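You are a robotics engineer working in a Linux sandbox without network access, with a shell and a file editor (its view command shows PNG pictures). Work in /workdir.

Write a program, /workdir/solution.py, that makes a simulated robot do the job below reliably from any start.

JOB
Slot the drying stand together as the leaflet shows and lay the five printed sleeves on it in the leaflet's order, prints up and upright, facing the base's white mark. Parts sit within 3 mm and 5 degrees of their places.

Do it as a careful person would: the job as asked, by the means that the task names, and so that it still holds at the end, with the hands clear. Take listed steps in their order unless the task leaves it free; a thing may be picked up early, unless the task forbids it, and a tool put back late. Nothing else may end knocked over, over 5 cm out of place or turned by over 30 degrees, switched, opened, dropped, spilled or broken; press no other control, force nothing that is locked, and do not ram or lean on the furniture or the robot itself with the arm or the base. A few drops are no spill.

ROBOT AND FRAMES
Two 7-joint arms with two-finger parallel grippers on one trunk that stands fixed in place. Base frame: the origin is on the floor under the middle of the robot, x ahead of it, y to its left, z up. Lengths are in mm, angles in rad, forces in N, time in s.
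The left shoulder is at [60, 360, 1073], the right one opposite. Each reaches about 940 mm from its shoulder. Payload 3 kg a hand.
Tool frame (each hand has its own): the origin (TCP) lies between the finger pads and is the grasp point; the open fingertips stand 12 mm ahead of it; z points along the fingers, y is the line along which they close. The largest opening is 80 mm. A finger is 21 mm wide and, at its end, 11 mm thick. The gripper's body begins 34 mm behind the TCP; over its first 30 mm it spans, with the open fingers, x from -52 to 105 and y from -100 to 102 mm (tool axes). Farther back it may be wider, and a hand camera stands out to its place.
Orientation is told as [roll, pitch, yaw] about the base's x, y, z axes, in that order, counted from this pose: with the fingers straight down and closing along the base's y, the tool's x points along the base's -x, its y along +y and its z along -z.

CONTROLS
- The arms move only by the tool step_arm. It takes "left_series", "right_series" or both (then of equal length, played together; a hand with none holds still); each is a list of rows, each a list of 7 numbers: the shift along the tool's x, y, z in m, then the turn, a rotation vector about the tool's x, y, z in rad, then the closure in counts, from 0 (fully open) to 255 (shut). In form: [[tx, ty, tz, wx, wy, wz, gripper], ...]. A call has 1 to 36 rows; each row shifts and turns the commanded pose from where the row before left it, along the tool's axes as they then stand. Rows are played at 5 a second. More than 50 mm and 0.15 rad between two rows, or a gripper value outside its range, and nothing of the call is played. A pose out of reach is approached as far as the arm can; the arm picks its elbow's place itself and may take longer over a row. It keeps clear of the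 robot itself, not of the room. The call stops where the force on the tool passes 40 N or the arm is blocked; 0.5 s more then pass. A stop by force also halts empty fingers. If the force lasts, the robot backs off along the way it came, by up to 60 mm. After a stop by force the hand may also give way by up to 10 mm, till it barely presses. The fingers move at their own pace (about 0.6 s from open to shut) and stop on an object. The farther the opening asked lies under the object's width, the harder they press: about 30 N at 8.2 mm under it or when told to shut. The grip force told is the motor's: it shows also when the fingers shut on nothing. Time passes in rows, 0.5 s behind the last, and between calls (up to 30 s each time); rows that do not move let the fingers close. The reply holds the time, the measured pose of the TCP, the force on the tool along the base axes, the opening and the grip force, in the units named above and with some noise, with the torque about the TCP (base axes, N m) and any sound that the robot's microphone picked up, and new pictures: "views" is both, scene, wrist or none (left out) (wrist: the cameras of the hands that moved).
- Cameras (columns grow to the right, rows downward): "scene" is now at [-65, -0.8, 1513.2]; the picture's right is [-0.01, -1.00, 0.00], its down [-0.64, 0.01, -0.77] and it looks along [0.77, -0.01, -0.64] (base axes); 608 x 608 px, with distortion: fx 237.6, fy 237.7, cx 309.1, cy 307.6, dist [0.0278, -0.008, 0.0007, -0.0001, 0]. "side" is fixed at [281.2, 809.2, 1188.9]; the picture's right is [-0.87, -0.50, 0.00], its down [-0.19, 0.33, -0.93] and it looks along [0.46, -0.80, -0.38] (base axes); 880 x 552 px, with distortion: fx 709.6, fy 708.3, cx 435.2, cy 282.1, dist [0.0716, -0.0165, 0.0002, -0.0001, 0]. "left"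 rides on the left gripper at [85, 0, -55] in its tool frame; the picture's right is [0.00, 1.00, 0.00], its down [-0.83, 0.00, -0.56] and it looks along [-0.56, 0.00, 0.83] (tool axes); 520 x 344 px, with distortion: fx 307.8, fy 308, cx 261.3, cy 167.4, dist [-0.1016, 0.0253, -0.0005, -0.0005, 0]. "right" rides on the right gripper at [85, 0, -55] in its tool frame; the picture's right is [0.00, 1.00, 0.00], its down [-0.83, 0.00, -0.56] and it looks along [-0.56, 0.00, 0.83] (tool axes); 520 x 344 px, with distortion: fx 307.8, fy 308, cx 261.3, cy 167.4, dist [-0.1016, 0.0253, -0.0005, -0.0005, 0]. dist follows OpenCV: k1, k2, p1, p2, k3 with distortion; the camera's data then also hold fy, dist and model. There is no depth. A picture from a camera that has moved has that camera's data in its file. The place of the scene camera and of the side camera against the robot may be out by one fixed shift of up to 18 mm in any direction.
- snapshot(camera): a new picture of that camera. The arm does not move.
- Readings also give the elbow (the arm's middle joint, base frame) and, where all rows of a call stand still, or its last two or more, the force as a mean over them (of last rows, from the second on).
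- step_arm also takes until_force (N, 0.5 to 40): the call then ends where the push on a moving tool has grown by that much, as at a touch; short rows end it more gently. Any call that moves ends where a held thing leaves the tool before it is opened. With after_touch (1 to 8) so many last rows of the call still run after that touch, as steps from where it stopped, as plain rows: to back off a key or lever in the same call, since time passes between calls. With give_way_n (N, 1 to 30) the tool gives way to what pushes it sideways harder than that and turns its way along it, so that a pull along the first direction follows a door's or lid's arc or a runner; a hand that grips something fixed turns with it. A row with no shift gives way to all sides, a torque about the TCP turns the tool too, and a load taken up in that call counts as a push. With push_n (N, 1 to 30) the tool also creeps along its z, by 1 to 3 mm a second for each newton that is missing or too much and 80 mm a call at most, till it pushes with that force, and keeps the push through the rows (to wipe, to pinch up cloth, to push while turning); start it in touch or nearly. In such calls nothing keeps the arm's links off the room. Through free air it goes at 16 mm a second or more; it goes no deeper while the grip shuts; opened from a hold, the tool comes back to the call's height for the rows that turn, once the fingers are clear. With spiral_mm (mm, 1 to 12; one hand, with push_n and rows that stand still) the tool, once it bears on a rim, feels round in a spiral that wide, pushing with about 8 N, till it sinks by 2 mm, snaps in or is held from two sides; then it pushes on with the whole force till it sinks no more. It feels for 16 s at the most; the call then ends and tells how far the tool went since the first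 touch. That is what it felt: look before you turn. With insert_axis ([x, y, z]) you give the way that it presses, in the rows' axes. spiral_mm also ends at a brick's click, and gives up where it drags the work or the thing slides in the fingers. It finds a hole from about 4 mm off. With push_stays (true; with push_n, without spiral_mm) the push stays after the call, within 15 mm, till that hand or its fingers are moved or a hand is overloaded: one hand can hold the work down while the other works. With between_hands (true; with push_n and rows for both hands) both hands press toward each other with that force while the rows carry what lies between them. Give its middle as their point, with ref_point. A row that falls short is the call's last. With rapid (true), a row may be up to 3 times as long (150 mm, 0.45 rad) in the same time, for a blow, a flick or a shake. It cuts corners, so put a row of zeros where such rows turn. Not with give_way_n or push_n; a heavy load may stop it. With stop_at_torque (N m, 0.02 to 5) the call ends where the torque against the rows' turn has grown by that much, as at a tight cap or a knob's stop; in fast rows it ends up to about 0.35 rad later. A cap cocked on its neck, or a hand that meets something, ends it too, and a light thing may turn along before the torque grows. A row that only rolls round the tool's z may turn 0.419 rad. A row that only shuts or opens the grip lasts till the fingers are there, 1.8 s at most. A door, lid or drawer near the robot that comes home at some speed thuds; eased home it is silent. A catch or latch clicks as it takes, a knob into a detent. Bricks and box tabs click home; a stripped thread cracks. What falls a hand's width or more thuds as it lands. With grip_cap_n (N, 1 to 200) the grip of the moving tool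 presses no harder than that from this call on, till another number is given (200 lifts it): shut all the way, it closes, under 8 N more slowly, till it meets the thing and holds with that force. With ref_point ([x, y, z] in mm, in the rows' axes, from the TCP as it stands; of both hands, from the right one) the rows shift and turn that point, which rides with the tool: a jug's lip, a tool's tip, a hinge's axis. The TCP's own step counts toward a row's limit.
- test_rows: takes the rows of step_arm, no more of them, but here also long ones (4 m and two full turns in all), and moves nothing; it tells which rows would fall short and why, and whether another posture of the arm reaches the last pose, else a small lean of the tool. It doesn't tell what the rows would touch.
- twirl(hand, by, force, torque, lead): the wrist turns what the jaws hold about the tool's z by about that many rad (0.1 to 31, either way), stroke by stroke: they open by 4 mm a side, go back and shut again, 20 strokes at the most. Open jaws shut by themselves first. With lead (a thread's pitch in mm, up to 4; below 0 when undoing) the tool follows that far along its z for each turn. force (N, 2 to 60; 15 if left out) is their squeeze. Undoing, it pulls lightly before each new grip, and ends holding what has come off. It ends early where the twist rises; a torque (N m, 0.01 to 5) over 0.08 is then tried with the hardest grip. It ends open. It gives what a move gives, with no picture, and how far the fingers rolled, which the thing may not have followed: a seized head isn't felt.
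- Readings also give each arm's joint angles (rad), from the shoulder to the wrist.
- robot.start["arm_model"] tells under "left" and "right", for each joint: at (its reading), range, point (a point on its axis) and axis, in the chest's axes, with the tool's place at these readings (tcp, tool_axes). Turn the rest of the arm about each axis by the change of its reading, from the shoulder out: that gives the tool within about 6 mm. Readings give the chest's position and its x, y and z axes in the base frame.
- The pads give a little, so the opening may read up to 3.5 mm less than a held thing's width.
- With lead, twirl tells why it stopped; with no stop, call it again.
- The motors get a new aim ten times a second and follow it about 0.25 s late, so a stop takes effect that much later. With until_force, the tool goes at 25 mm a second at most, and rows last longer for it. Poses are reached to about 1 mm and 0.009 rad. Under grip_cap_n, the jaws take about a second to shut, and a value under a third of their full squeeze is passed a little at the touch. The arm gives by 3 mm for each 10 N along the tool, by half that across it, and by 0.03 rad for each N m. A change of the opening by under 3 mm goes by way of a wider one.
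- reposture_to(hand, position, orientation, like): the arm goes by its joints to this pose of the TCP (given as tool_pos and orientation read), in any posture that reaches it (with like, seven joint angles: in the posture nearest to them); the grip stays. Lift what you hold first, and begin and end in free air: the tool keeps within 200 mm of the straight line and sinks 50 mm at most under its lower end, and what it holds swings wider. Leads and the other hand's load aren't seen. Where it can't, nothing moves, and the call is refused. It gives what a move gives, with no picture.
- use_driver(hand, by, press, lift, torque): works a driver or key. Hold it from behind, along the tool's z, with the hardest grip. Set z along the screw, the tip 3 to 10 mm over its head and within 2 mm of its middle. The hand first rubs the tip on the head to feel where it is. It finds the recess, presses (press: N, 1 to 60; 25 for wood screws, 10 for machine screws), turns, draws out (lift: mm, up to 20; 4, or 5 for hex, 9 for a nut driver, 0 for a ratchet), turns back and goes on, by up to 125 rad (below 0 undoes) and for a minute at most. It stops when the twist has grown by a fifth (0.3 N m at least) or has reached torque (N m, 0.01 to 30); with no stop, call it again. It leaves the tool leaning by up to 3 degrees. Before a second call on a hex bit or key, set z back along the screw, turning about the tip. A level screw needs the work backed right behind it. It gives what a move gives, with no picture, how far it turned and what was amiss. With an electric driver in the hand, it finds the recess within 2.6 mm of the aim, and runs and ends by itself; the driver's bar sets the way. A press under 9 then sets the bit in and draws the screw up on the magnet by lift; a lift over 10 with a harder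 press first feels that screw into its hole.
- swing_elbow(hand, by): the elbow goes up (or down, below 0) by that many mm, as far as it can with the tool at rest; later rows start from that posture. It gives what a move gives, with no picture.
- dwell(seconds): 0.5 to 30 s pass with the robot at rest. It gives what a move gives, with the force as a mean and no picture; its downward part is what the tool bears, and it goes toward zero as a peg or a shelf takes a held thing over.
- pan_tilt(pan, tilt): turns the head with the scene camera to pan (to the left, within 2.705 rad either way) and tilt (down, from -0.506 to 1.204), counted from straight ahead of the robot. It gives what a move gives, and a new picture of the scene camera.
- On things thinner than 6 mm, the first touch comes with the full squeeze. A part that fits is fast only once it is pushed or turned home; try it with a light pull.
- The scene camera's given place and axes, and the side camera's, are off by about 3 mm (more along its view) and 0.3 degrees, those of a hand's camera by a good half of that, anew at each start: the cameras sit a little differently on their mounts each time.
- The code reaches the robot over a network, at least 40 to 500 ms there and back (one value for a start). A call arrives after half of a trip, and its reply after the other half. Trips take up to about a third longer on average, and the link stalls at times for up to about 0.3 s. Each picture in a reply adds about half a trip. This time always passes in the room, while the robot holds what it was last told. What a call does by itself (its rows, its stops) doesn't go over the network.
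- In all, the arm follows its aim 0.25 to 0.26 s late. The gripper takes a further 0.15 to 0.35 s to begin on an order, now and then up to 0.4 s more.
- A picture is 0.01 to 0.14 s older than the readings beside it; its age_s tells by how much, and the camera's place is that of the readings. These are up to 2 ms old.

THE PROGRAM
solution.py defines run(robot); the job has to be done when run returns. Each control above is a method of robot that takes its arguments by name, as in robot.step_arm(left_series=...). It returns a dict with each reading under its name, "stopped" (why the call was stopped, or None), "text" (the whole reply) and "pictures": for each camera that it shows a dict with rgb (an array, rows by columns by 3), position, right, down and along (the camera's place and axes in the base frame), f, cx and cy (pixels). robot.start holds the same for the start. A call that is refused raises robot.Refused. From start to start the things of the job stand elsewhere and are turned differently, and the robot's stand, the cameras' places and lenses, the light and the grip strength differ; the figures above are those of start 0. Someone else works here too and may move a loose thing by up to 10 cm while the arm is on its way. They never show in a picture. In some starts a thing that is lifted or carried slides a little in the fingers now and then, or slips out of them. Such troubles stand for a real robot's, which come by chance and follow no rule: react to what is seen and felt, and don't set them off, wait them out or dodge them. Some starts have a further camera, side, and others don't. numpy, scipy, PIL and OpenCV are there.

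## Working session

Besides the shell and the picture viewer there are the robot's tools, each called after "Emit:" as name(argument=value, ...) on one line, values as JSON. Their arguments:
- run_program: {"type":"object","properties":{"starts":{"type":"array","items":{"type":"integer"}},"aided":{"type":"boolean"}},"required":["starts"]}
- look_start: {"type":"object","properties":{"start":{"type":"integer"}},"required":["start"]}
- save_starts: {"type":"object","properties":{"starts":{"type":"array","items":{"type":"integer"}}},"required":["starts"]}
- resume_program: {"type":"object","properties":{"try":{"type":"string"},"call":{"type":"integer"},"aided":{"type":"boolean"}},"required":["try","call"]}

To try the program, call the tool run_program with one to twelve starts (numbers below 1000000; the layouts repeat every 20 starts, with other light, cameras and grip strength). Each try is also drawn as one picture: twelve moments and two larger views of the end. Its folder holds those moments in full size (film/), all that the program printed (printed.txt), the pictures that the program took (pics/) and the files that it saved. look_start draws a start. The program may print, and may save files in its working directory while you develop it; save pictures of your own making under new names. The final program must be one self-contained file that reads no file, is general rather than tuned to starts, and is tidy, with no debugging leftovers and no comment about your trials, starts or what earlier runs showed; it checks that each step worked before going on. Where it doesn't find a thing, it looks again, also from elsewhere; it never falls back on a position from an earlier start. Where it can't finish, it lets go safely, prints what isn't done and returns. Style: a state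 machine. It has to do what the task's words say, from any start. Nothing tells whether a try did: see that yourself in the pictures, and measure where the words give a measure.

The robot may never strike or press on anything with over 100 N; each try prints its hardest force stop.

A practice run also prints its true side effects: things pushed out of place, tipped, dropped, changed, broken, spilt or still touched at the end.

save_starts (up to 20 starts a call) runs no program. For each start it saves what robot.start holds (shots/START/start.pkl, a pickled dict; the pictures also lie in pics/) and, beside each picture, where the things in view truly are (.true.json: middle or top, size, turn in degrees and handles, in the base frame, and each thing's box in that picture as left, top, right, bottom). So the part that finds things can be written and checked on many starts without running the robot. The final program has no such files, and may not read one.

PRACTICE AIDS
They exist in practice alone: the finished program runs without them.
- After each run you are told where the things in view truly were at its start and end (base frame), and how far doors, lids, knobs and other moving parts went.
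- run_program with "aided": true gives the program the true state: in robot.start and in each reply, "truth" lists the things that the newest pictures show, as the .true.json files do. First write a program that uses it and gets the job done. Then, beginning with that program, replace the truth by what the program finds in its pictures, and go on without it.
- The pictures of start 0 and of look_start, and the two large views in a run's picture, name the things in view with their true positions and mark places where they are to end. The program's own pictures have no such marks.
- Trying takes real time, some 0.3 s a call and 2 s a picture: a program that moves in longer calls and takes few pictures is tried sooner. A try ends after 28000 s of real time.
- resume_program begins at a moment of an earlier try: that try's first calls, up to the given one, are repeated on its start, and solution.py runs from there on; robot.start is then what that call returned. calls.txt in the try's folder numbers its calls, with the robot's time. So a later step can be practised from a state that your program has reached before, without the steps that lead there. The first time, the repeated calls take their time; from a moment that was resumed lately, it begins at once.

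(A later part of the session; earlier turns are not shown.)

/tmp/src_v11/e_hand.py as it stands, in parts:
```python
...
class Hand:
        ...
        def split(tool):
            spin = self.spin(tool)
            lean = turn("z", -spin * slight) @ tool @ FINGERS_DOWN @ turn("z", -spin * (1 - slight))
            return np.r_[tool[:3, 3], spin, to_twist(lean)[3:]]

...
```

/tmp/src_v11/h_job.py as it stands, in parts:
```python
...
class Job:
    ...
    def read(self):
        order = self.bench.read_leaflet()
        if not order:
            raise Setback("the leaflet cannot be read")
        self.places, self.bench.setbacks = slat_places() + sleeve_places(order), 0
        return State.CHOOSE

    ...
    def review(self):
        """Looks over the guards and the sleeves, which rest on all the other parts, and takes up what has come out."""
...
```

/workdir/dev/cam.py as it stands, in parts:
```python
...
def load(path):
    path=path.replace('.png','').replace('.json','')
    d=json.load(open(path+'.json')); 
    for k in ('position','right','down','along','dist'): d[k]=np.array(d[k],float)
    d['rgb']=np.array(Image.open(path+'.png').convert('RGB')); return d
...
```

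```bash
cd /workdir && cat src/d_vision.py
```

```text
# ---------------------------------------------------------------------------- pictures and model fitting

def sample(image, pixels):
    flat = pixels.reshape(-1, 2).astype(np.float32)
    padded = np.vstack([flat, np.zeros((-len(flat) % 1024, 2), np.float32)]).reshape(-1, 1024, 2)
    values = cv2.remap(image, padded, None, cv2.INTER_LINEAR, borderMode=cv2.BORDER_REPLICATE)
    return values.reshape(padded.shape[0] * 1024, -1)[:len(flat)].reshape(*pixels.shape[:-1], -1)


class Mount:
    """A camera's two fixed errors: a bias of its told place in the base frame, and its seat on the mount."""

    PLAY = np.array([3.0, 3.0, 3.0, 0.006, 0.006, 0.006])

    def __init__(self):
        self.bias, self.seat = np.eye(4), np.eye(4)

    def place(self, told):
        return pose(self.bias[:3, :3].T @ told[:3, :3], told[:3, 3] - self.bias[:3, 3]) @ self.seat


class View:
    """A picture with its lens, its place and the robot's solids that stand in the way."""

    def __init__(self, picture, mount, blockers=(), shrink=1):
        self.picture, self.mount, self.blockers = picture, mount, list(blockers)
        axes = np.column_stack([picture["right"], picture["down"], picture["along"]])
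        self.told = pose(Rotation.from_matrix(axes).as_matrix(), picture["position"])
        self.focal = np.array([picture["f"], picture.get("fy", picture["f"])]) / shrink
        self.centre = (np.array([picture["cx"], picture["cy"]]) + 0.5) / shrink - 0.5
        self.lens = np.array(picture.get("dist", np.zeros(5)), float)
        self.rgb = cv2.resize(np.float32(picture["rgb"]), None, fx=1 / shrink, fy=1 / shrink,
                              interpolation=cv2.INTER_AREA)
        self.size = np.array(self.rgb.shape[1::-1])
        self.blurred = functools.lru_cache(4)(functools.partial(cv2.GaussianBlur, self.rgb, (0, 0)))
        self.slopes = [cv2.Sobel(self.blurred(0.6), cv2.CV_32F, 1 - k, k, scale=1 / 8) for k in (0, 1)]
        self.faint = 0.8 + 2.0 * np.percentile(np.linalg.norm(self.slopes[0], axis=2), 30)

    @property
    def pose(self):
        return self.mount.place(self.told)

    def close_up(self):
        """The view with coarser pixels, which suit a thing right under the camera."""
        return View(self.picture, self.mount, self.blockers, shrink=3)

    def pixels(self, seen):
        """Pixels of points given in the camera's frame."""
        depth = np.maximum(seen[..., 2], 1.0)
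        x, y = np.clip(seen[..., 0] / depth, -1.8, 1.8), np.clip(seen[..., 1] / depth, -1.8, 1.8)
        k1, k2, p1, p2, k3 = self.lens
        r2 = x * x + y * y
        radial = 1 + r2 * (k1 + r2 * (k2 + r2 * k3))
        bent = [x * radial + 2 * p1 * x * y + p2 * (r2 + 2 * x * x),
                y * radial + p1 * (r2 + 2 * y * y) + 2 * p2 * x * y]
        return np.stack(bent, axis=-1) * self.focal + self.centre

    def project(self, points):
        return self.pixels(apply(inverse(self.pose), points))

    def shows(self, pixels, border=4):
        return np.all((pixels > border) & (pixels < self.size - 1 - border), axis=-1)

    def rays(self, pixels):
        matrix = np.array([[self.focal[0], 0, self.centre[0]], [0, self.focal[1], self.centre[1]], [0, 0, 1]])
        flat = cv2.undistortPoints(np.reshape(pixels, (-1, 1, 2)).astype(float), matrix, self.lens).reshape(-1, 2)
        return unit(np.c_[flat, np.ones(len(flat))] @ self.pose[:3, :3].T)

    def clear(self, points, others=()):
        """Which points lie in the picture with nothing known in front of them."""
        free = self.shows(self.project(points))
        for bodies, margin in ((others, 1.2), (self.blockers, 4.0)):
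            for body in bodies:
                free[free] = ~body.hides(self.pose[:3, 3], points[free], margin)
        return free

    def contrast(self, pixels, normals):
        """Strength of the picture's edges that run square to the normals."""
        along_x, along_y = (sample(slope, pixels) for slope in self.slopes)
        square = along_x * normals[..., :1] + along_y * normals[..., 1:]
        slanted = along_y * normals[..., :1] - along_x * normals[..., 1:]
        return np.maximum(np.linalg.norm(square, axis=-1) - 0.5 * np.linalg.norm(slanted, axis=-1), 0)


def visible_edges(view, body, others):
    """The indices of the body's edge points that the view shows, and how far to trust each."""
    shape = body.shape
    eye = apply(inverse(body.pose), view.pose[:3, 3])
    facing = np.einsum("nkj,nj->nk", shape.normals, eye - shape.points) > 0
    index = np.flatnonzero(facing.any(axis=1))
    index = index[view.clear(apply(body.pose, shape.points[index]), [b for b in others if b is not body])]
    index = index[~shape.hides(eye, shape.points[index] + 0.6 * shape.normals[index].sum(axis=1), 0.0)]
    pixels, normals = edge_pixels(view, body, index)
    far_sides = view.project(apply(body.pose, shape.points[index, None] + shape.spans[index]))
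    breadth = np.abs(np.einsum("nkj,nj->nk", far_sides - pixels[:, None], normals))
    breadth = np.where(facing[index], breadth, 99.0).min(axis=1)
    return index, np.clip((breadth - 1.5) / 3.0, 0.15, 1.0)


def edge_pixels(view, body, index):
    points = body.shape.points[index]
    pixels = view.project(apply(body.pose, points))
    along = unit(view.project(apply(body.pose, points + 0.2 * body.shape.tangents[index])) - pixels)
    return pixels, np.stack([-along[:, 1], along[:, 0]], axis=1)


def nearest_edges(view, pixels, normals, reach):
    """For each pixel: how far along its normal the best edge of the picture lies, and its strength."""
    steps = np.arange(-reach - 0.5, reach + 0.51, 0.5)
    line = pixels[:, None] + steps[:, None] * normals[:, None]
    along = np.stack([-normals[:, 1], normals[:, 0]], axis=1)[:, None]
    strength = np.mean([view.contrast(line + k * along, normals[:, None]) for k in (-1, 0, 1)], axis=0)
    before, here, after = strength[:, :-2], strength[:, 1:-1], strength[:, 2:]
    merit = np.sqrt(here) * ((here >= before) & (here > after)) * np.exp(-(steps[1:-1] / reach) ** 2)
    best = np.arange(len(pixels)), merit.argmax(axis=1)
    bend = np.minimum(before[best] - 2 * here[best] + after[best], -1e-6)
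    offset = steps[1:-1][best[1]] + np.clip(0.25 * (before[best] - after[best]) / bend, -0.5, 0.5)
    return offset, np.where(merit[best] > 0, here[best], 0.0)


def fit(views, freedoms, others=(), mounts=(), reaches=(4, 3, 2, 2)):
    """Moves bodies, and the seats of the given mounts, till the models' edges meet the pictures'.

    freedoms gives, for each body, how far it may be off along and about its own axes.
    """
    bodies = list(freedoms)
    scene = bodies + [body for body in others if body not in bodies]
    anchors = [body.pose.copy() for body in bodies] + [np.eye(4)] * len(mounts)
    spread = np.concatenate([*freedoms.values(), *[Mount.PLAY] * len(mounts)])
    stiffness = 1 / np.maximum(spread, 1e-5) ** 2
    for reach in reaches:
        matches = []
        for view, (slot, body) in itertools.product(views, enumerate(bodies)):
            index, trust = visible_edges(view, body, scene)
            if len(index):
                pixels, normals = edge_pixels(view, body, index)
                offset, strength = nearest_edges(view, pixels, normals, reach)
                trust = trust * np.clip((strength - view.faint) / (3 * view.faint), 0, 1)
                found = pixels + offset[:, None] * normals
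                matches.append((view, slot, body.shape.points[index], found, normals, trust))
        for _ in range(3):
            places = [body.pose for body in bodies] + [mount.seat for mount in mounts]
            drift = np.concatenate([to_twist(inverse(a) @ b) for a, b in zip(anchors, places)])
            matrix, pull = np.diag(stiffness), -stiffness * drift
            for view, slot, points, found, normals, trust in matches:
                relative = inverse(view.pose) @ bodies[slot].pose
                seen = apply(relative, points)
                pixels = view.pixels(seen)
                miss = np.sum((found - pixels) * normals, axis=1)
                rate = np.stack([np.sum((view.pixels(seen + 0.01 * axis) - pixels) * normals, axis=1) / 0.01
                                 for axis in np.eye(3)], axis=1)
                local = rate @ relative[:3, :3]
                rows = np.zeros((len(points), len(spread)))
                rows[:, 6 * slot:6 * slot + 6] = np.c_[local, np.cross(points, local)]
                if view.mount in mounts:
                    column = 6 * (len(bodies) + mounts.index(view.mount))
                    rows[:, column:column + 6] = -np.c_[rate, np.cross(seen, rate)]
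                weight = trust / (1 + (miss / (0.25 * reach)) ** 2) ** 2
                matrix += rows.T @ (rows * weight[:, None])
                pull += rows.T @ (weight * miss)
            steps = np.linalg.solve(matrix, pull).reshape(-1, 6)
            for body, step in zip(bodies, steps):
                body.pose = body.pose @ from_twist(step)
            for mount, step in zip(mounts, steps[len(bodies):]):
                mount.seat = mount.seat @ from_twist(step)


def agreement(views, body, others=()):
    """The share of the body's visible edges that the pictures bear out, and how many points that rests on.

    The few edges across a part count as much as the many along it, for they alone fix its place lengthwise.
    """
    met, total = np.zeros(2), np.zeros(2)
    for view in views:
        index, trust = visible_edges(view, body, others)
        if len(index):
            offset, strength = nearest_edges(view, *edge_pixels(view, body, index), 2)
            across = (np.abs(body.shape.tangents[index, 0]) < 0.7).astype(int)
            met += np.bincount(across, trust * (np.abs(offset) < 0.9) * (strength > view.faint), 2)
            total += np.bincount(across, trust, 2)
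    return np.mean((met + 6 * met.sum() / max(total.sum(), 1.0)) / (total + 6)), total.sum()


def direction_field(view, frame, grid, level):
    """The picture's edges as they would lie on a level of the frame: doubled angles of up to unit length."""
    points = apply(frame, np.dstack([grid, np.full(grid.shape[:2], level)]))
    pixels = view.project(points)
    middle = len(grid) // 2
    stride = np.linalg.norm(pixels[middle, middle] - pixels[middle - 1, middle - 1]) / np.sqrt(2)
    flat = sample(view.blurred(round(float(np.clip(0.5 * stride, 0.4, 4.0)), 1)), pixels)
    slope = cv2.Sobel(flat, cv2.CV_32F, 1, 0, scale=1 / 8) + 1j * cv2.Sobel(flat, cv2.CV_32F, 0, 1, scale=1 / 8)
    field = np.sum(slope * slope, axis=2)
    return field / (np.abs(field) + (2 * view.faint + 4) ** 2) * view.shows(pixels, 2)


def search(views, body, frame, reach, angles, cell, count=8):
    """The likeliest poses of a body that may have slid in the frame's x-y plane and turned about its z."""
    shape, rest = body.shape, inverse(frame) @ body.pose
    eyes = [apply(inverse(body.pose), view.pose[:3, 3]) for view in views]
    facing = np.mean([np.einsum("nkj,nj->nk", shape.normals, eye - shape.points) > 0 for eye in eyes], axis=0) > 0.4
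    outward = (shape.normals @ rest[2, :3]) * np.sign(apply(inverse(frame), views[0].pose[:3, 3])[2]) > 0.3
    tangents = shape.tangents @ rest[:3, :3].T
    used = (facing & outward).any(axis=1) & (np.abs(tangents[:, 2]) < 0.6)
    if not used.any():
        return []
    points, tangents = apply(rest, shape.points[used]), tangents[used]
    places, directions = points[:, 0] + 1j * points[:, 1], unit(tangents[:, :2]) @ [1j, -1]
    crossing = np.abs(shape.tangents[used, 0]) < 0.5
    weights = np.where(crossing, np.sqrt(np.clip(np.sum(~crossing) / max(np.sum(crossing), 1), 1, 9)), 1.0)
    levels = np.round(points[:, 2] / (3 * cell)).astype(int)

    size = cv2.getOptimalDFTSize(int(2 * (reach + np.abs(places).max()) / cell) + 2)
    steps = (np.arange(size) - size // 2) * cell
    grid = np.dstack(np.meshgrid(steps, steps))
    spectra = {level: fft2(sum(direction_field(view, frame, grid, points[levels == level, 2].mean())
                               for view in views).astype(np.complex64)) for level in set(levels)}
    best, best_angle = np.full((size, size), -np.inf, np.float32), np.zeros((size, size))
    for angle in angles:
        turned, total = places * np.exp(1j * angle) / cell, 0
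        rows, columns = np.round(turned.imag).astype(int), np.round(turned.real).astype(int)
        marks = weights * (directions * np.exp(1j * angle)) ** 2
        for level, spectrum in spectra.items():
            kernel, here = np.zeros((size, size), np.complex64), levels == level
            np.add.at(kernel, (rows[here], columns[here]), marks[here])
            total = total + spectrum * np.conj(fft2(kernel))
        score = ifft2(total).real
        best_angle[score > best] = angle
        best = np.maximum(best, score)
    best[np.linalg.norm(grid, axis=2) > reach] = -np.inf
    peaks = np.flatnonzero((best == cv2.dilate(best, np.ones((5, 5)))) & (best > 0))
    peaks = peaks[np.argsort(-best.flat[peaks])[:count]]
    return [(best.flat[i] / weights.sum() / len(views),
             frame @ shift(*grid.reshape(-1, 2)[i]) @ turn("z", best_angle.flat[i]) @ rest) for i in peaks]


class Strokes:
    """The straight edges in a picture that no known body accounts for."""

    def __init__(self, view, known):
        self.view, self.eye = view, view.pose[:3, 3]
        explained = np.zeros(view.rgb.shape[:2], np.float32)
        for body in known:
            for pixel in view.project(body.points[visible_edges(view, body, known)[0]]):
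                cv2.circle(explained, np.round(pixel).astype(int), 2, 1, -1)
        channels = [np.uint8(255 * (view.rgb[..., k] / 255) ** 0.6) for k in (0, 2)]
        found = [cv2.createLineSegmentDetector().detect(channel)[0] for channel in channels]
        ends = np.concatenate([lines for lines in found if lines is not None]).reshape(-1, 2, 2)
        ends = ends[sample(explained, np.linspace(ends[:, 0], ends[:, 1], 12)).mean(axis=(0, 2)) < 0.7]
        self.rays = view.rays(ends).reshape(-1, 2, 3)[np.linalg.norm(ends[:, 1] - ends[:, 0], axis=1) > 18]
        layers = np.ones((12, *explained.shape), np.uint8)
        for start, end in ends:
            direction = np.arctan2(*(end - start)[::-1]) * 12 / np.pi
            for layer in (np.floor(direction), np.ceil(direction)):
                cv2.line(layers[int(layer) % 12], np.round(start).astype(int), np.round(end).astype(int), 0)
        self.distances = np.array([cv2.distanceTransform(layer, cv2.DIST_L2, 3) for layer in layers])

    def support(self, points, tangents, tolerance):
        """How well strokes that run the same way meet points of edges in space, from 0 to 1."""
        pixels = self.view.project(points)
        along = self.view.project(points + tangents) - pixels
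        layers = np.round(np.arctan2(along[..., 1], along[..., 0]) * 12 / np.pi).astype(int) % 12
        cells = np.clip(np.round(pixels).astype(int), 0, self.view.size - 1)
        distances = self.distances[layers, cells[..., 1], cells[..., 0]]
        return np.exp(-(distances / tolerance) ** 2) * self.view.shows(pixels)

    def on_line(self, ends):
        """Which strokes lie on a line in space."""
        return np.abs(self.rays @ unit(np.cross(*(ends - self.eye)))).max(axis=1) < 0.006


def straight_edges(sketches, wanted, count):
    """Edges in space, as pairs of ends, that the strokes of several pictures agree on; wanted tells where to look."""
    firsts, ends, sources = np.cumsum([0] + [len(sketch.rays) for sketch in sketches]), [], []
    for (i, one), (j, other) in itertools.permutations(enumerate(sketches), 2):
        planes = np.cross(other.rays[:, 0], other.rays[:, 1])
        depths = (planes @ (other.eye - one.eye))[:, None, None] / (np.einsum("pk,sek->pse", planes, one.rays) + 1e-12)
        ends.append((one.eye + depths[..., None] * one.rays).reshape(-1, 2, 3))
        sources.append(np.indices(depths.shape[:2]).reshape(2, -1).T + firsts[[j, i]])
    ends, sources = np.concatenate(ends), np.concatenate(sources)
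    kept = wanted(ends).all(axis=1)
    ends, sources = ends[kept], sources[kept]
    runs, points = ends[:, 1] - ends[:, 0], np.linspace(ends[:, 0], ends[:, 1], 12, axis=1)
    shares = np.sort([sketch.support(points, unit(runs)[:, None], 1.8).mean(axis=1) for sketch in sketches], axis=0)
    merits = shares[-3:].prod(axis=0) * (1 + shares[0]) * np.sqrt(np.minimum(np.linalg.norm(runs, axis=1), 120))
    edges = []
    while len(edges) < count and merits.max(initial=0) > 0:
        edges.append(ends[merits.argmax()])
        merits[np.concatenate([sketch.on_line(edges[-1]) for sketch in sketches])[sources].any(axis=1)] = 0
    return edges


def edge_frame(start, end):
    along = unit(end - start)
    across = unit(np.cross(UP + [1e-3, 0, 0], along))
    return pose(np.column_stack([along, across, np.cross(along, across)]), (start + end) / 2)


def poses_on_edge(shape, edge):
    """The poses that lay any long edge of a shape on an edge in space, rolled and slid in every way."""
    seen, places = np.linalg.norm(edge[1] - edge[0]), []
    for index in np.unique(shape.edge):
        start, end = shape.points[shape.edge == index][[0, -1]]
        length = np.linalg.norm(end - start)
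        if length > max(30, seen - 20):
            slides = (max(length - seen, 0) / 2 + 7) // 5
            places += [shift(5 * k) @ inverse(edge_frame(start, end)) for k in np.arange(-slides, slides + 1)]
    rolls = np.radians(range(0, 360, 8))
    turns = [edge_frame(*ends) @ turn("x", roll) for ends in (edge, edge[::-1]) for roll in rolls]
    return (np.array(turns)[:, None] @ np.reshape(places, (-1, 4, 4))).reshape(-1, 4, 4)


def stroke_scores(sketches, shape, poses):
    """How well the strokes bear out a shape at each of many poses."""
    lengthwise = np.abs(shape.tangents[:, 0]) > 0.99
    index = np.concatenate([some[::max(len(some) // 36, 1)] for some in map(np.flatnonzero, (lengthwise, ~lengthwise))])
    turned = np.swapaxes(poses[:, :3, :3], 1, 2)
    points, tangents = shape.points[index] @ turned + poses[:, None, :3, 3], shape.tangents[index] @ turned
    levels = np.einsum("pkj,pj->pk", shape.normals[index], shape.points[index])
    met = total = 0
    for sketch in sketches:
        eyes = np.einsum("nij,nj->ni", turned, sketch.eye - poses[:, :3, 3])
        facing = (np.einsum("pkj,nj->npk", shape.normals[index], eyes) > levels).any(axis=2)
        met, total = met + np.sum(facing * sketch.support(points, tangents, 3.0), axis=1), total + facing.sum(axis=1)
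    return met / (total + 20)
```

```bash
cd /workdir && cat dev/dv.py | cut -c1-220; ls runs/04[1-3]*/*review.pkl runs/03[89]*/*review.pkl 2>/dev/null | wc -l; f=$(ls runs/043_start181/*review.pkl | tail -1); python3 - <<E
import pickle
D=pickle.load(open("$f",'rb'))
for t in D['truth']: print(t)
E
grep -h "check \(blue\|red\|purple\|green\|orange\)\|review \|over \|down " runs/043_start181/log.txt | tail -24
```

```text
import sys, json, pickle, glob, os
from PIL import Image
src=''.join(open(f).read() for f in sorted(glob.glob('/workdir/src/[a-z]_*.py')))
exec(compile(src,'core','exec'))
np.set_printoptions(suppress=True,linewidth=200,precision=3)
def loadpic(path):
    path=path.replace('.png','').replace('.json','')
    d=json.load(open(path+'.json')); d['rgb']=np.array(Image.open(path+'.png').convert('RGB')); return d
def overlay(view,bodies,others=(),scale=2,rot=True):
    im=cv2.resize((255*(view.rgb/255)**0.8).astype(np.uint8),None,fx=scale,fy=scale,interpolation=cv2.INTER_CUBIC)
    for b in bodies:
        idx,tr=visible_edges(view,b,list(bodies)+list(others))
        if not len(idx): continue
        px,n=edge_pixels(view,b,idx); off,st=nearest_edges(view,px,n,2)
        for p,o,s,t in zip(px,off,st,tr):
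            c=(0,255,0) if abs(o)<0.9 and s>view.faint else (255,0,0) if s>view.faint else (0,80,255)
            cv2.circle(im,tuple(np.round(((p+.5)*scale-.5)*8).astype(int)),9 if t>.5 else 4,c,-1,cv2.LINE_AA,3)
    return np.ascontiguousarray(im[::-1,::-1]) if rot and view.size[0]==520 else im
def sheet(ims,cols,out='/workdir/dev/m.png'):
    h=max(i.shape[0] for i in ims);w=max(i.shape[1] for i in ims)
    M=np.zeros((h*((len(ims)+cols-1)//cols),w*cols,3),np.uint8)
    for k,i in enumerate(ims): M[(k//cols)*h:(k//cols)*h+i.shape[0],(k%cols)*w:(k%cols)*w+i.shape[1]]=i
    Image.fromarray(M).save(out)

R0=np.diag([-1.,1,-1]); _a=np.arctan2(0.5633,0.8263)
CAM=pose(np.array([[0,1,0],[-np.cos(_a),0,-np.sin(_a)],[-np.sin(_a),0,np.cos(_a)]]).T,[85,0,-55])
def toolpose(r,h): return pose(Rotation.from_euler('xyz',r[h+'_orientation']).as_matrix()@R0,r[h+'_tool_pos'])
def calib(s):
    D=pickle.load(open(f'/workdir/runs/007_start{s}/calib.pkl','rb')); T=D['truth']; V={}
    t=[t for t in T if t['name']=='stand base'][0]
    base=Body('base',BASE,shift(*t['centre'][:2],767)@turn('z',np.radians(t['yaw'])))
    M={h:Mount() for h in('left','right','scene')}; dd={'left':[],'right':[]}
    for e in D['log']:
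        h=e['cam']
        if h=='scene': V['scene']=[View(e['pic'],M[h])]; continue
        tool=toolpose(e['read'],h); v=View(e['pic'],M[h],gripper(tool,e['read'][h+'_opening'])[:2]); V.setdefault(e['tag'],[]).append(v); n=tool@CAM
        dd[h].append(np.r_[v.told[:3,3]-n[:3,3],Rotation.from_matrix(v.told[:3,:3]@n[:3,:3].T).as_rotvec()])
    for h in dd: M[h].bias=from_twist(np.mean(dd[h],0))
    fit(V['base'],{base:[10,10,10,0,0,0.1]},mounts=[M['left'],M['right']],reaches=(8,6,4,3,2,2))
    return V,base,T
def truths(s):
    T={}
    for f in glob.glob(f'/workdir/shots/{s}/pics/*.true.json'):
        d=json.load(open(f)); d=d if isinstance(d,list) else d.get('things',d)
        for t in d: T[(t['name'],tuple(t['centre']))]=t
    return list(T.values())
def ps(P): return f"({P[0,3]:.1f},{P[1,3]:.1f},{P[2,3]:.1f},{np.degrees(heading(P)):.1f})"

class FakeRobot:
    Refused=KeyError
    def __init__(s,r): s.start=r
    def test_rows(s,**k): return {'text':'every row is in reach'}
def restore(path):
    D=pickle.load(open(path,'rb')); b=Bench(FakeRobot(D['readings'])); b.park=lambda h:None
    SH=dict(SLATS,finger=FINGER,palm=PALM,wrist=WRIST,box=HAND_BOX,camera=HAND_CAMERA)
    B=lambda L:[Body(n,SH.get(n,SLEEVE),p) for n,p in L]
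    b.base.pose=D['base']; b.leaflet=Body('leaflet',LEAFLET,D['leaflet']); b.fixed=B(D['fixed']); b.loose=B(D['loose'])
    part=None
    if D['part']: part=next((p for p in b.loose if np.allclose(p.pose,D['part'][1])),B([D['part']])[0])
    for h,(bias,seat,hold,span,width,load) in zip(b.hands,D['hands']):
        h.mount.bias,h.mount.seat,h.hold,h.span,h.width=bias,seat,hold,span,width; h.load=part if load else None
    views=[View(dict(p,rgb=cv2.imdecode(png,1)),b.hands[m].mount,B(bl)) for p,png,m,bl in D['pics']]
    debug.true=D['truth']; debug.save=lambda tag,im:Image.fromarray(im).save('/workdir/dev/m.png')
    return b,views,part,D
29
{'name': 'stand base', 'centre': [459.0, 39.0, 753.0], 'size': [296.0, 270.0, 27.0], 'yaw': -91.0, 'tilt': 0, 'foot_top_z': [740.0, 767.0]}
{'name': 'cross bearer', 'centre': [358.0, 41.0, 779.0], 'size': [296.0, 9.0, 48.0], 'yaw': -91.0, 'tilt': 0, 'foot_top_z': [755.0, 803.0]}
{'name': 'cross bearer', 'centre': [458.0, 39.0, 779.0], 'size': [296.0, 9.0, 48.0], 'yaw': -91.0, 'tilt': 0, 'foot_top_z': [755.0, 803.0]}
{'name': 'cross bearer', 'centre': [558.0, 37.0, 779.0], 'size': [296.0, 9.0, 48.0], 'yaw': -91.0, 'tilt': 0, 'foot_top_z': [755.0, 803.0]}
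{'name': 'toothed rail', 'centre': [457.0, -31.0, 803.0], 'size': [270.0, 9.0, 56.0], 'yaw': -1.0, 'tilt': 0, 'foot_top_z': [775.0, 831.0]}
{'name': 'side guard', 'centre': [456.0, -94.0, 803.0], 'size': [270.0, 9.0, 56.0], 'yaw': -1.0, 'tilt': 0, 'foot_top_z': [775.0, 831.0]}
{'name': 'toothed rail', 'centre': [460.0, 109.0, 803.0], 'size': [270.0, 9.0, 56.0], 'yaw': -1.0, 'tilt': 0, 'foot_top_z': [775.0, 831.0]}
{'name': 'side guard', 'centre': [461.0, 172.0, 803.0], 'size': [270.0, 9.0, 56.0], 'yaw': -1.0, 'tilt': 0, 'foot_top_z': [775.0, 831.0]}
{'name': 'orange printed sleeve', 'centre': [362.0, 41.0, 821.0], 'size': [250.0, 44.0, 3.0], 'yaw': -91.0, 'tilt': 30, 'foot_top_z': [809.0, 834.0]}
{'name': 'green printed sleeve', 'centre': [412.0, 39.0, 821.0], 'size': [250.0, 44.0, 3.0], 'yaw': -91.0, 'tilt': 30, 'foot_top_z': [809.0, 834.0]}
{'name': 'purple printed sleeve', 'centre': [462.0, 37.0, 821.0], 'size': [250.0, 44.0, 3.0], 'yaw': -91.0, 'tilt': 30, 'foot_top_z': [809.0, 834.0]}
{'name': 'red printed sleeve', 'centre': [512.0, 37.0, 821.0], 'size': [250.0, 44.0, 3.0], 'yaw': -91.0, 'tilt': 30, 'foot_top_z': [809.0, 834.0]}
{'name': 'blue printed sleeve', 'centre': [562.0, 35.0, 821.0], 'size': [250.0, 44.0, 3.0], 'yaw': -91.0, 'tilt': 30, 'foot_top_z': [809.0, 834.0]}
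{'name': 'sleeve board', 'centre': [460.0, -263.0, 749.0], 'size': [260.0, 340.0, 18.0], 'yaw': -90.0, 'tilt': 0, 'foot_top_z': [740.0, 758.0]}
   over [-0.26 0.04 31.30|-0.05 -0.07 0.14]
   down [0.24 -0.05 -0.10|0.06 -0.07 0.15]
   over [-0.10 9.46 22.41|0.14 -0.03 0.03]
   down [-0.20 -0.03 1.10|0.25 0.25 -0.02]
   check blue [0.89 0.40 0.31|0.75 -0.19 -0.22] 0.95
   over [-0.32 9.75 22.92|-0.08 0.04 -0.25]
   down [-0.31 0.45 1.03|0.03 0.14 -0.16]
   check red [0.35 0.61 0.49|0.65 -0.19 -0.24] 0.9
   over [0.30 9.32 23.76|0.05 0.04 -0.16]
   down [0.50 0.35 0.75|0.05 0.04 -0.16]
   check purple [1.10 0.47 1.16|0.99 -0.41 -0.11] 0.89
   over [-0.54 9.68 22.95|0.17 -0.01 -0.01]
   down [-0.25 0.20 0.25|0.29 0.16 0.11]
   check green [0.15 0.01 -0.29|0.03 -0.50 -0.12] 0.96
   over [-0.22 9.24 23.27|-0.12 -0.00 -0.20]
   down [-0.01 -0.43 0.39|-0.12 -0.01 0.24]
   check orange [-0.79 0.30 0.44|0.85 -0.14 -0.19] 0.95
   review guard [0.13 -0.01 0.57|-0.11 0.35 0.02] 0.81 463
   review guard [0.26 0.13 0.20|0.52 0.18 0.11] 0.9 594
   review blue [0.75 0.74 1.23|1.21 -0.02 -0.23] 0.97 812
   review red [0.53 0.70 0.99|0.96 -0.12 -0.20] 0.93 886
   review purple [1.03 0.54 0.51|0.78 -0.19 -0.17] 0.9 982
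   review green [-0.00 0.33 0.33|0.69 -0.21 -0.17] 0.97 922
   review orange [-0.71 0.27 0.22|0.93 -0.27 -0.12] 0.96 922
```

```bash
cd /workdir && sed -n 108,330p src/f_bench.py
```

```text
    return best_fit(views, body, starts, play, others)


def gone(views, body, others):
    """Whether the views would show a body and don't."""
    share, points = agreement(views, body, others)
    return points > 60 and share < 0.5


class Bench:
    """The two hands and what is known about the things in front of them."""

    def __init__(self, robot):
        self.robot, readings = robot, dict(robot.start)
        self.hands = [Hand(robot, name, readings) for name in ("left", "right")]
        self.base, self.leaflet = Body("base", BASE, BENCH_MIDDLE), None
        self.loose, self.fixed = [], []
        self.lost = []        # parts whose poses are not known any more, each with a spot where it may be
        self.bumps = []       # where the fingertips have met something unknown
        self.shoves = []      # from where and which way parts have been shoved
        self.head = Mount()
        self.setbacks = 0     # since the last part went into its place; they vary the next attempt

    @property
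    def things(self):
        return [self.base] + self.fixed + self.loose + [self.leaflet] * (self.leaflet is not None)

    @property
    def table(self):
        return self.base.pose[2, 3] - BASE_HEIGHT

    def besides(self, body):
        return [thing for thing in self.things if thing is not body]

    def other(self, hand):
        return self.hands[1 - self.hands.index(hand)]

    def nearest_first(self, point):
        return sorted(self.hands, key=lambda hand: np.linalg.norm(hand.shoulder - point))

    def level(self, point, above_base):
        return shift(point[0], point[1], self.base.pose[2, 3] + above_base)

    def move_stand(self, place):
        change = place @ np.linalg.inv(self.base.pose)
        for body in [self.base] + self.fixed:
            body.pose = change @ body.pose

    # Getting about.

    def route(self, hand, goal):
        """Stations that lead over everything; a part is carried no higher than it has to be."""
        floor = self.base.pose[2, 3] + TRAVEL_LEVEL
        if hand.load is not None:
            tops = [thing.points[:, 2].max() for thing in self.besides(hand.load) if thing is not self.leaflet]
            hangs = [tool[2, 3] - body.points[:, 2].min() for tool in hand.path([goal], 2000, 0.4)
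                     for body in gripper(tool, hand.opening) + [hand.load.at(tool @ hand.hold)]]
            floor = max(tops + [self.table + 64]) + max(hangs) + 28
        return [raised(tool, floor - tool[2, 3]) for tool in (hand.aim, goal) if tool[2, 3] < floor - 1] + [goal]

    def crowded(self, hand, stations):
        """Whether the other arm stands in the way."""
        other = self.other(hand)
        balls = other.balls(other.tool, other.readings[other.name + "_elbow"])
        return min(ball_gap(hand.balls(tool), balls) for tool in hand.path(stations, 40.0, 0.25)) < 20

    def roomy(self, hand, tool, subject):
        """Whether a pose is in reach and clear of the leaflet and the parked arm.

        The room beside the bench is unknown, so the hand also stays within the robot's width or near its subject.
        """
        balls, other = hand.balls(tool), self.other(hand)
        return (ball_gap(balls, other.balls(other.home)) > 10
                and np.max(hand.side * balls[:, 1] + balls[:, 3]) < max(500, hand.side * subject[1] + 260)
                and (self.leaflet is None or np.all(self.leaflet.distance(balls[:, :3]) > balls[:, 3] + 30))
                and hand.reaches(tool))

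    def park(self, hand):
        if hand.load is None and apart(hand.tool, hand.home)[0] > 20:
            hand.fly(self.route(hand, hand.home))

    def travel(self, hand, goal):
        """Goes to a pose with the other arm out of the way."""
        self.park(self.other(hand))
        hand.fly(self.route(hand, goal))

    # Looking.

    def look(self, hand):
        return hand.look(self.other(hand))

    def tour(self, hand, target, looks):
        """Yields a view of a point from each of these ways that the hand can take up."""
        hand.width = 80
        for azimuth, elevation, distance in looks:
            tool = vantage(target, hand.bearing(target) + hand.side * azimuth, np.radians(elevation), distance)
            if self.roomy(hand, tool, target):
                self.park(self.other(hand))
                if hand.can_follow(self.route(hand, tool)):
                    self.travel(hand, tool)
                    yield self.look(hand)

    def views_of(self, spot, count):
        looks = np.roll(SEARCH_LOOKS, -2 * max(self.setbacks - 1, 0), axis=0)
        tours = (self.tour(hand, spot, looks) for hand in self.nearest_first(spot))
        views = list(itertools.islice(itertools.chain.from_iterable(tours), count))
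        if len(views) < 2:
            raise Setback("the hands cannot get a view of the place")
        return views

    def overview(self, attempt=0):
        for hand in self.hands:
            self.park(hand)
        pan, tilt = HEAD_LOOKS[(self.setbacks + attempt) % len(HEAD_LOOKS)]
        return View(self.robot.pan_tilt(pan=pan, tilt=tilt)["pictures"]["scene"], self.head)

    def spot_base(self, view):
        """Finds the base in the head's picture.  Its height there tells how far the camera's told height is off."""
        starts = []
        for frame in (raised(BENCH_MIDDLE, by) for by in (-16, -8, 0, 8, 16)):
            finds = search([view], self.base.at(frame), frame, 500, ALL_ROUND, 4, 12)
            starts += [place for _, place in finds if plainness(view, self.base.at(place)) > 0.7][:2]
        base, _ = best_fit([view], self.base, starts, [20, 20, 20, 0, 0, 0.1])
        starts = [place for place in (base.pose, base.pose @ HALF_TURN) if marked([view], base.at(place))]
        base, share = best_fit([view], base, starts, [5, 5, 5, 0, 0, 0.03])
        if share < 0.72:
            return False
        height = base.pose[2, 3] - BENCH_MIDDLE[2, 3]
        self.head.bias = raised(self.head.bias, height)
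        self.move_stand(raised(base.pose, -height))
        return True

    def spot_leaflet(self, view):
        frame = self.level(self.base.pose[:3, 3] + [300, 0, 0], -BASE_HEIGHT)
        start = frame @ turn("z", -np.pi / 2) @ turn("x", LEAFLET_LEAN) @ shift(y=LEAFLET.high[1])
        leaflet, share = locate([view], Body("leaflet", LEAFLET, start), frame, 300, np.radians(np.arange(-40, 41, 2)),
                                4, [20, 2, 20, 0.005, 0.05, 0.03], count=10)
        if share > 0.6:
            self.leaflet = leaflet
        debug.show("survey", [view], [self.base, leaflet])  # dbg
        return share > 0.6

    def calibrate(self):
        """Finds the errors of the hands' cameras, and with them the base's exact pose, from views of the base."""
        views, rough = [], self.base.pose
        for hand in self.hands:
            offsets = []
            for view in self.tour(hand, rough[:3, 3], CALIBRATION_LOOKS):
                nominal = hand.tool @ CAMERA
                twist = Rotation.from_matrix(view.told[:3, :3] @ nominal[:3, :3].T).as_rotvec()
                offsets.append(np.r_[view.told[:3, 3] - nominal[:3, 3], twist])
                views.append(view)
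            if len(offsets) < 3:
                return False
            hand.mount.bias, hand.mount.seat = from_twist(np.mean(offsets, axis=0)), np.eye(4)
        self.base.pose = search(views, self.base, rough, 130, np.radians(np.arange(-45, 45, 1.5)), 3, 1)[0][1]
        fit(views, {self.base: [10, 10, 10, 0, 0, 0.1]}, mounts=[hand.mount for hand in self.hands],
            reaches=(10, 8, 6, 4, 3, 2, 2, 2))
        debug.say("calibrated", len(views), debug.ps(self.base.pose), [to_twist(h.mount.seat) for h in self.hands], [round(agreement([view], self.base)[0], 2) for view in views])  # dbg
        debug.dump("calibrate", views)  # dbg
        if min(agreement([view], self.base)[0] for view in views) < 0.6 or not marked(views, self.base):
            return False
        # The head saw everything off by as much as it saw the base, unless that has been moved meanwhile.
        error = rough[:3, 3] - self.base.pose[:3, 3]
        if np.linalg.norm(error) < 20:
            self.head.bias, self.leaflet.pose = shift(*error) @ self.head.bias, shift(*-error) @ self.leaflet.pose
        return True

    def read_leaflet(self):
        panel = apply(self.leaflet.pose, [*PANEL[:2], 0])
        for hand in self.nearest_first(panel):
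            facing = hand.side * wrap(heading(self.leaflet.pose) + np.pi / 2 - hand.bearing(panel))
            for view in self.tour(hand, panel, [(facing, 35, 270), (facing, 30, 350), (0, 40, 300), (0, 30, 430)]):
                order = order_on(view, self.leaflet)
                if order:
                    return order
        return None

    def follow_stand(self, views):
        """Brings the poses of the base and the parts on it up to date; tells whether the views show them."""
        frame = [self.base] + [part for part in self.fixed if part.name in SLATS]
        others = [thing for thing in self.things if thing not in frame]
        known = Body("stand", Cluster(frame), self.base.pose)
        stand, share = best_fit(views, known, [known.pose], [1, 1, 0, 0, 0, 0.008], others, reaches=(3, 2, 2))
        if share < 0.55:
            stand, share = locate(views, known, known.pose, 130, np.radians(range(-45, 45)), 2, SLIDING, others, 2)
        debug.say("stand", debug.ps(stand.pose), round(share, 2))  # dbg
        if share > 0.5:
            self.move_stand(stand.pose)
        return share > 0.5

    def refit(self, views, part, play, leans=()):
        """Brings the pose of a part that may have been nudged up to date; tells whether the views show it."""
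        nudges = [shift(x, y) for x, y in ((0, 0), (0, -2.5), (0, 2.5), (0, -5), (0, 5), (-5, 0), (5, 0))]
        nudges += [turn("x", lean) for lean in leans]
        found, share = best_fit(views, part, [part.pose @ nudge for nudge in nudges], play, self.besides(part))
        debug.say("refit", part.name, debug.tw(inverse(part.pose) @ found.pose), round(share, 2))  # dbg
        shown = share > max(0.7 - 0.04 * self.setbacks, 0.5) and not other_ink(views, found, self.besides(part))
        if shown:
            part.pose = found.pose
        return shown

    def measure_hold(self, hand, views):
        """Finds how a part really sits in the fingers, from the other hand's view and the hand's own."""
        part, tool, others = hand.load, hand.tool, self.besides(hand.load)
        views, axes = [views[0], views[1].close_up()], np.abs(hand.hold[:3, :3]).T
        play = np.r_[axes @ [3, 0.3, 3], axes @ [0.01 if hand.span == SLAT_THICKNESS else 0.08, 0.05, 0.003]]
        starts = [tool @ shift(z=slide) @ turn("y", pitch) @ hand.hold
                  for slide in (0, 4, 8) for pitch in (0, -0.07, 0.07)]
        pads = tool @ turn("x", np.pi / 2)
        starts += [place for _, place in search(views[:1], part, pads, 30, np.radians(np.arange(-30, 30.1, 0.5)), 1, 2)]
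        found, share = best_fit(views, part, starts, play, others)
        # A sleeve that was taken by its blank back may be either way round.
        ways = [found.pose] + [found.pose @ HALF_TURN] * int(part.shape is SLEEVE and hand.hold[2, 2] > 0)
        found, share = best_fit(views, part, [way @ shift(x) for way in ways for x in (0, -4, 4, -9, 9)], play, others)
        debug.say("held", part.name, "moved", debug.tw(inverse(part.pose) @ found.pose), round(share, 2), [np.round(agreement([v], found, others), 2).tolist() for v in views])  # dbg
        debug.truth("held", found)  # dbg
        if share > 0.5:
            part.pose, hand.hold = found.pose, inverse(tool) @ found.pose
        return share > 0.5

    # Parts that wait in their rack or on their board.
```

```bash
cd /workdir && cat > /tmp/bias.py <<'E'
import sys,glob,re,pickle,numpy as np
from scipy.optimize import least_squares
rows=[]
for f in sorted(glob.glob('/workdir/runs/0*/*review.pkl')):
    D=pickle.load(open(f,'rb')); T=D['truth']
    sl=[t for t in T if 'printed' in t['name']]; st=[t for t in T if t['name'] in('stand base','cross bearer','toothed rail','side guard')]
    if len(sl)<5 or len(st)<8: continue
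    B=D['base']; a=np.arctan2(B[1,0],B[0,0]); R=np.array([[np.cos(a),np.sin(a)],[-np.sin(a),np.cos(a)]])
    c=np.mean([t['centre'][:2] for t in st],0); cb=[t['centre'][:2] for t in st if t['name']=='stand base'][0]
    log=open(f.rsplit('/',1)[0]+'/log.txt').read()
    out=[]
    for t in sl:
        n=t['name'].split()[0]; p=R@(np.array(t['centre'][:2])-c)
        rv=re.findall(r'review %s \[(\S+)'%n,log); ck=re.findall(r'check %s \[(\S+)'%n,log); dn=re.findall(r'down \[(\S+)[^\n]*\n(?:(?!down).*\n)*?.*check %s '%n,log)
        out.append((p[0],float(rv[-1]),float(ck[-1]) if ck else np.nan,float(dn[-1]) if dn else np.nan,p[1]-50*round(p[1]/50)))
    out=np.array(out); rows.append(out)
    print(f.split('/')[3],'yaw %4.0f'%np.degrees(a),'true',out[:,0].round(1),'true-review %.1f'%(out[:,0]-out[:,1]).mean(),'stand est-true',(R@(B[:2,3]-c)).round(1),'slats-base',(R@(c-cb)).round(1))
A=np.array(rows); np.set_printoptions(precision=2,suppress=True)
print('n',len(A),'true x mean by colour',A[...,0].mean(0),'sd',A[...,0].std(0))
print('true-review',(A[...,0]-A[...,1]).mean(0),(A[...,0]-A[...,1]).std())
print('true-check',np.nanmean(A[...,0]-A[...,2],0),np.nanstd(A[...,0]-A[...,2]))
print('true-down',np.nanmean(A[...,0]-A[...,3],0),np.nanstd(A[...,0]-A[...,3]),'down',np.nanmean(A[...,3]),np.nanstd(A[...,3]))
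print('y',A[...,4].mean(0),A[...,4].std())
E
python3 /tmp/bias.py
```

```text
015_start20 yaw   -1 true [ 0.2 -0.7  0.4  0.6 -0.3] true-review 0.1 stand est-true [0.4 0.3] slats-base [-0.5 -0.6]
015_start21 yaw  -91 true [0.5 1.5 1.6 1.6 0.6] true-review 0.6 stand est-true [0.4 0.1] slats-base [ 0.4 -0.2]
015_start25 yaw  -89 true [-0.8 -0.3  0.3  0.8  1.4] true-review 0.2 stand est-true [-0.2  0.5] slats-base [0.8 0.2]
015_start28 yaw  -92 true [-1.6  0.2  1.1  2.   1.9] true-review 0.3 stand est-true [-0.2  0.2] slats-base [-0.2 -0. ]
018_start20 yaw   -3 true [-0.8  0.3  0.3  1.3  1.4] true-review 0.3 stand est-true [0.4 0.1] slats-base [-0.5 -0. ]
018_start30 yaw  -92 true [ 0.6  0.2 -1.1  1.6  1.2] true-review 0.0 stand est-true [-0.1  0.1] slats-base [-0.   0.1]
019_start41 yaw  -91 true [0.2 1.1 0.9 0.8 0.6] true-review 0.4 stand est-true [0.2 0. ] slats-base [-0.   0.4]
019_start43 yaw  -91 true [-0.8  0.4  0.7 -0.   0.2] true-review 0.5 stand est-true [ 0.  -0.1] slats-base [ 0.3 -0.1]
019_start44 yaw  -88 true [ 1.9  1.  -0.9  1.3  1.4] true-review 0.5 stand est-true [0.2 0.2] slats-base [0. 0.]
020_start45 yaw  -90 true [ 1.7 -0.2  0.   1.2  0.3] true-review 0.3 stand est-true [-0.2  0.4] slats-base [0. 0.]
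020_start46 yaw  -92 true [0.6 0.8 1.  1.2 1.4] true-review 0.5 stand est-true [ 0. -0.] slats-base [-0.1 -0.3]
020_start47 yaw  -91 true [1.9 1.  1.2 1.4 0.5] true-review 0.3 stand est-true [-0.   0.2] slats-base [-0.3  0.1]
021_start42 yaw  -90 true [-0.2  0.6  1.5  1.3  2.2] true-review 0.5 stand est-true [ 0.1 -0. ] slats-base [-0.5 -0.3]
021_start46 yaw  -92 true [-0.1  0.9 -1.   1.1  1.1] true-review 0.4 stand est-true [0.2 0.3] slats-base [0.9 0. ]
021_start48 yaw  -92 true [0.  1.9 1.7 0.6 0.4] true-review 1.0 stand est-true [0.2 0.4] slats-base [ 0.1 -0.1]
021_start49 yaw  -86 true [-1.4  0.2  1.9 -0.5  1.2] true-review 0.5 stand est-true [ 0.3 -0.2] slats-base [ 0.4 -0. ]
025_start40 yaw   -3 true [1.  0.2 0.5 0.7 0.9] true-review 0.3 stand est-true [ 0.3 -0.1] slats-base [ 0.4 -0.1]
025_start43 yaw  -91 true [ 1.1  0.3  0.4  1.6 -1.2] true-review 0.4 stand est-true [0.4 0.4] slats-base [0.5 0.1]
025_start43 yaw  -91 true [ 1.1  0.3  0.4  1.6 -0.2] true-review 0.6 stand est-true [0.5 0.4] slats-base [0.5 0.1]
025_start50 yaw  -91 true [-0.5 -0.7  0.   0.8 -1.4] true-review 0.0 stand est-true [-0.2  0.3] slats-base [-0.1 -0.8]
025_start52 yaw  -91 true [0.6 0.2 0.7 1.3 0.8] true-review 0.9 stand est-true [0.3 0.4] slats-base [ 0.3 -0.1]
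025_start55 yaw  -88 true [0.1 1.1 2.  1.  0.9] true-review 0.8 stand est-true [0.4 0.1] slats-base [0.1 0.2]
025_start58 yaw   88 true [ 0.6  1.1  0.5 -0.  -0.6] true-review 0.4 stand est-true [-0.  -0.3] slats-base [0.3 0.9]
036_start161 yaw  -91 true [ 0.5  1.2 -0.1 -0.4  0.4] true-review 0.3 stand est-true [ 0.1 -0.2] slats-base [ 0.  -0.1]
036_start164 yaw  -87 true [ 0.8  0.1  0.4 -0.3  1. ] true-review 0.1 stand est-true [0.3 0.5] slats-base [ 0.7 -0. ]
036_start178 yaw   88 true [-0.3  1.1  0.5 -0.1  0.3] true-review 0.7 stand est-true [-0.3  0.1] slats-base [-0.6  0.1]
036_start180 yaw   -3 true [-0.4  1.1 -0.4  0.1  0.6] true-review 0.3 stand est-true [0.3 0.2] slats-base [0.2 0.3]
037_start163 yaw  -91 true [0.6 0.8 1.9 1.1 1.3] true-review 0.8 stand est-true [0.5 0.1] slats-base [ 0.  -0.2]
037_start164 yaw  -88 true [0.6 0.6 0.7 0.7 0.7] true-review 0.5 stand est-true [0.2 0.3] slats-base [0.5 0.1]
037_start166 yaw  -92 true [0.5 0.7 1.9 1.1 1.3] true-review 0.9 stand est-true [0.4 0.2] slats-base [-0.   0.2]
037_start167 yaw  -91 true [ 1.7  0.8 -0.1  1.1  1.2] true-review 0.8 stand est-true [0.4 0.1] slats-base [-0.   0.5]
038_start160 yaw   -3 true [0.6 0.7 0.8 0.9 0.1] true-review 0.7 stand est-true [0.2 0.3] slats-base [-0.   0.6]
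038_start161 yaw  -91 true [1.1 2.  2.9 1.9 0.8] true-review 0.9 stand est-true [0.5 0.1] slats-base [ 0.  -0.6]
038_start165 yaw  -90 true [-0.4  1.9  1.3  1.6  1. ] true-review 0.7 stand est-true [0.2 0. ] slats-base [0.8 0.9]
038_start168 yaw  -93 true [0.1 0.8 1.6 0.3 0.1] true-review 0.5 stand est-true [0.4 0.3] slats-base [0.2 0.3]
038_start169 yaw  -86 true [-0.2  0.6 -0.7 -0.9  0.9] true-review 0.2 stand est-true [-0.3  0.5] slats-base [-0.1  0.3]
038_start172 yaw  -90 true [-0.1  0.7  0.5  1.3  0.1] true-review 0.2 stand est-true [-0.   0.5] slats-base [-0.5 -0.8]
038_start174 yaw  -93 true [1.7 0.9 1.1 1.2 0.5] true-review 0.6 stand est-true [-0.1  0.5] slats-base [-0.2 -0.5]
038_start178 yaw   88 true [0.5 0.9 0.3 0.7 1. ] true-review 0.5 stand est-true [-0.3  0.1] slats-base [-0.4 -0. ]
039_start162 yaw  -89 true [ 0.1  0.8  1.5  1.3 -1. ] true-review 0.3 stand est-true [-0.1 -0.4] slats-base [-0.5  0. ]
039_start170 yaw  -92 true [2.1 0.8 0.4 0.1 0.7] true-review 0.5 stand est-true [ 0.2 -0.1] slats-base [ 0.5 -0.4]
039_start171 yaw  -86 true [0.3 0.7 2.1 0.5 0.9] true-review 0.7 stand est-true [0.3 0.2] slats-base [ 0.1 -0.1]
039_start173 yaw  -86 true [-0.   1.5  1.   0.5 -0. ] true-review 0.7 stand est-true [0.3 0.1] slats-base [0.3 0.2]
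039_start176 yaw  -89 true [-1.   0.   1.1  1.1  0.2] true-review 0.1 stand est-true [ 0.1 -0. ] slats-base [0.  0.1]
039_start177 yaw  -90 true [-0.1  2.5  1.1  0.7  0.3] true-review 0.6 stand est-true [0.4 0.2] slats-base [0.9 0.1]
041_start161 yaw  -91 true [ 0.6  0.8 -0.1  2.1  1.3] true-review 0.6 stand est-true [ 0.  -0.2] slats-base [ 0.  -0.1]
041_start163 yaw  -91 true [ 0.3 -0.4 -0.   0.3  1.6] true-review 0.5 stand est-true [-0.1 -0.1] slats-base [ 0.  -0.1]
041_start166 yaw  -93 true [0.6 0.4 1.2 1.  1.8] true-review 0.6 stand est-true [0.2 0.3] slats-base [-0.4 -0.5]
041_start175 yaw  -88 true [0.8 0.7 0.7 1.6 0.5] true-review 0.7 stand est-true [0.1 0.2] slats-base [-0.5  0. ]
041_start179 yaw  -91 true [0.2 0.5 0.7 0.9 0.1] true-review 0.5 stand est-true [-0.   0.4] slats-base [0.2 0. ]
042_start160 yaw   -4 true [-0.5 -0.   0.4 -0.2  0.3] true-review 0.5 stand est-true [0.4 0.3] slats-base [ 0.4 -0.2]
042_start161 yaw  -91 true [ 0.  -0.   0.9  0.9  0.9] true-review 0.1 stand est-true [ 0.  -0.1] slats-base [ 0.  -0.1]
042_start164 yaw  -87 true [ 0.5  0.8 -0.9  1.5 -0.2] true-review 0.4 stand est-true [0.1 0. ] slats-base [0. 0.]
043_start164 yaw  -87 true [0.5 0.7 0.9 0.1 1.4] true-review 0.5 stand est-true [0.  0.3] slats-base [ 0.2 -0. ]
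043_start181 yaw  -91 true [0.1 1.  1.9 0.8 1.8] true-review 0.8 stand est-true [0.6 0.3] slats-base [ 0.  -0.6]
043_start182 yaw  -90 true [-0.1  0.3  0.6  1.   0.4] true-review 0.4 stand est-true [-0.  0.] slats-base [ 0.4 -0.1]
043_start184 yaw  -88 true [ 0.1 -0.7  0.5  0.7  0.9] true-review 0.6 stand est-true [0.1 0.1] slats-base [ 0.6 -0. ]
043_start185 yaw  -90 true [0.6 0.9 1.3 1.6 1.9] true-review 0.6 stand est-true [ 0.4 -0. ] slats-base [0.8 0.9]
043_start186 yaw  -92 true [-0.2  0.8  0.8  1.7  0.6] true-review 0.5 stand est-true [0.  0.2] slats-base [0.1 0.1]
043_start187 yaw  -91 true [0.6 0.7 0.8 0.9 0. ] true-review 0.7 stand est-true [0.3 0.1] slats-base [0.1 0.1]Traceback (most recent call last):
  File "/tmp/bias.py", line 15, in <module>
    out.append((p[0],float(rv[-1]),float(ck[-1]) if ck else np.nan,float(dn[-1]) if dn else np.nan,p[1]-50*round(p[1]/50)))
                           ~~^^^^
IndexError: list index out of range
```

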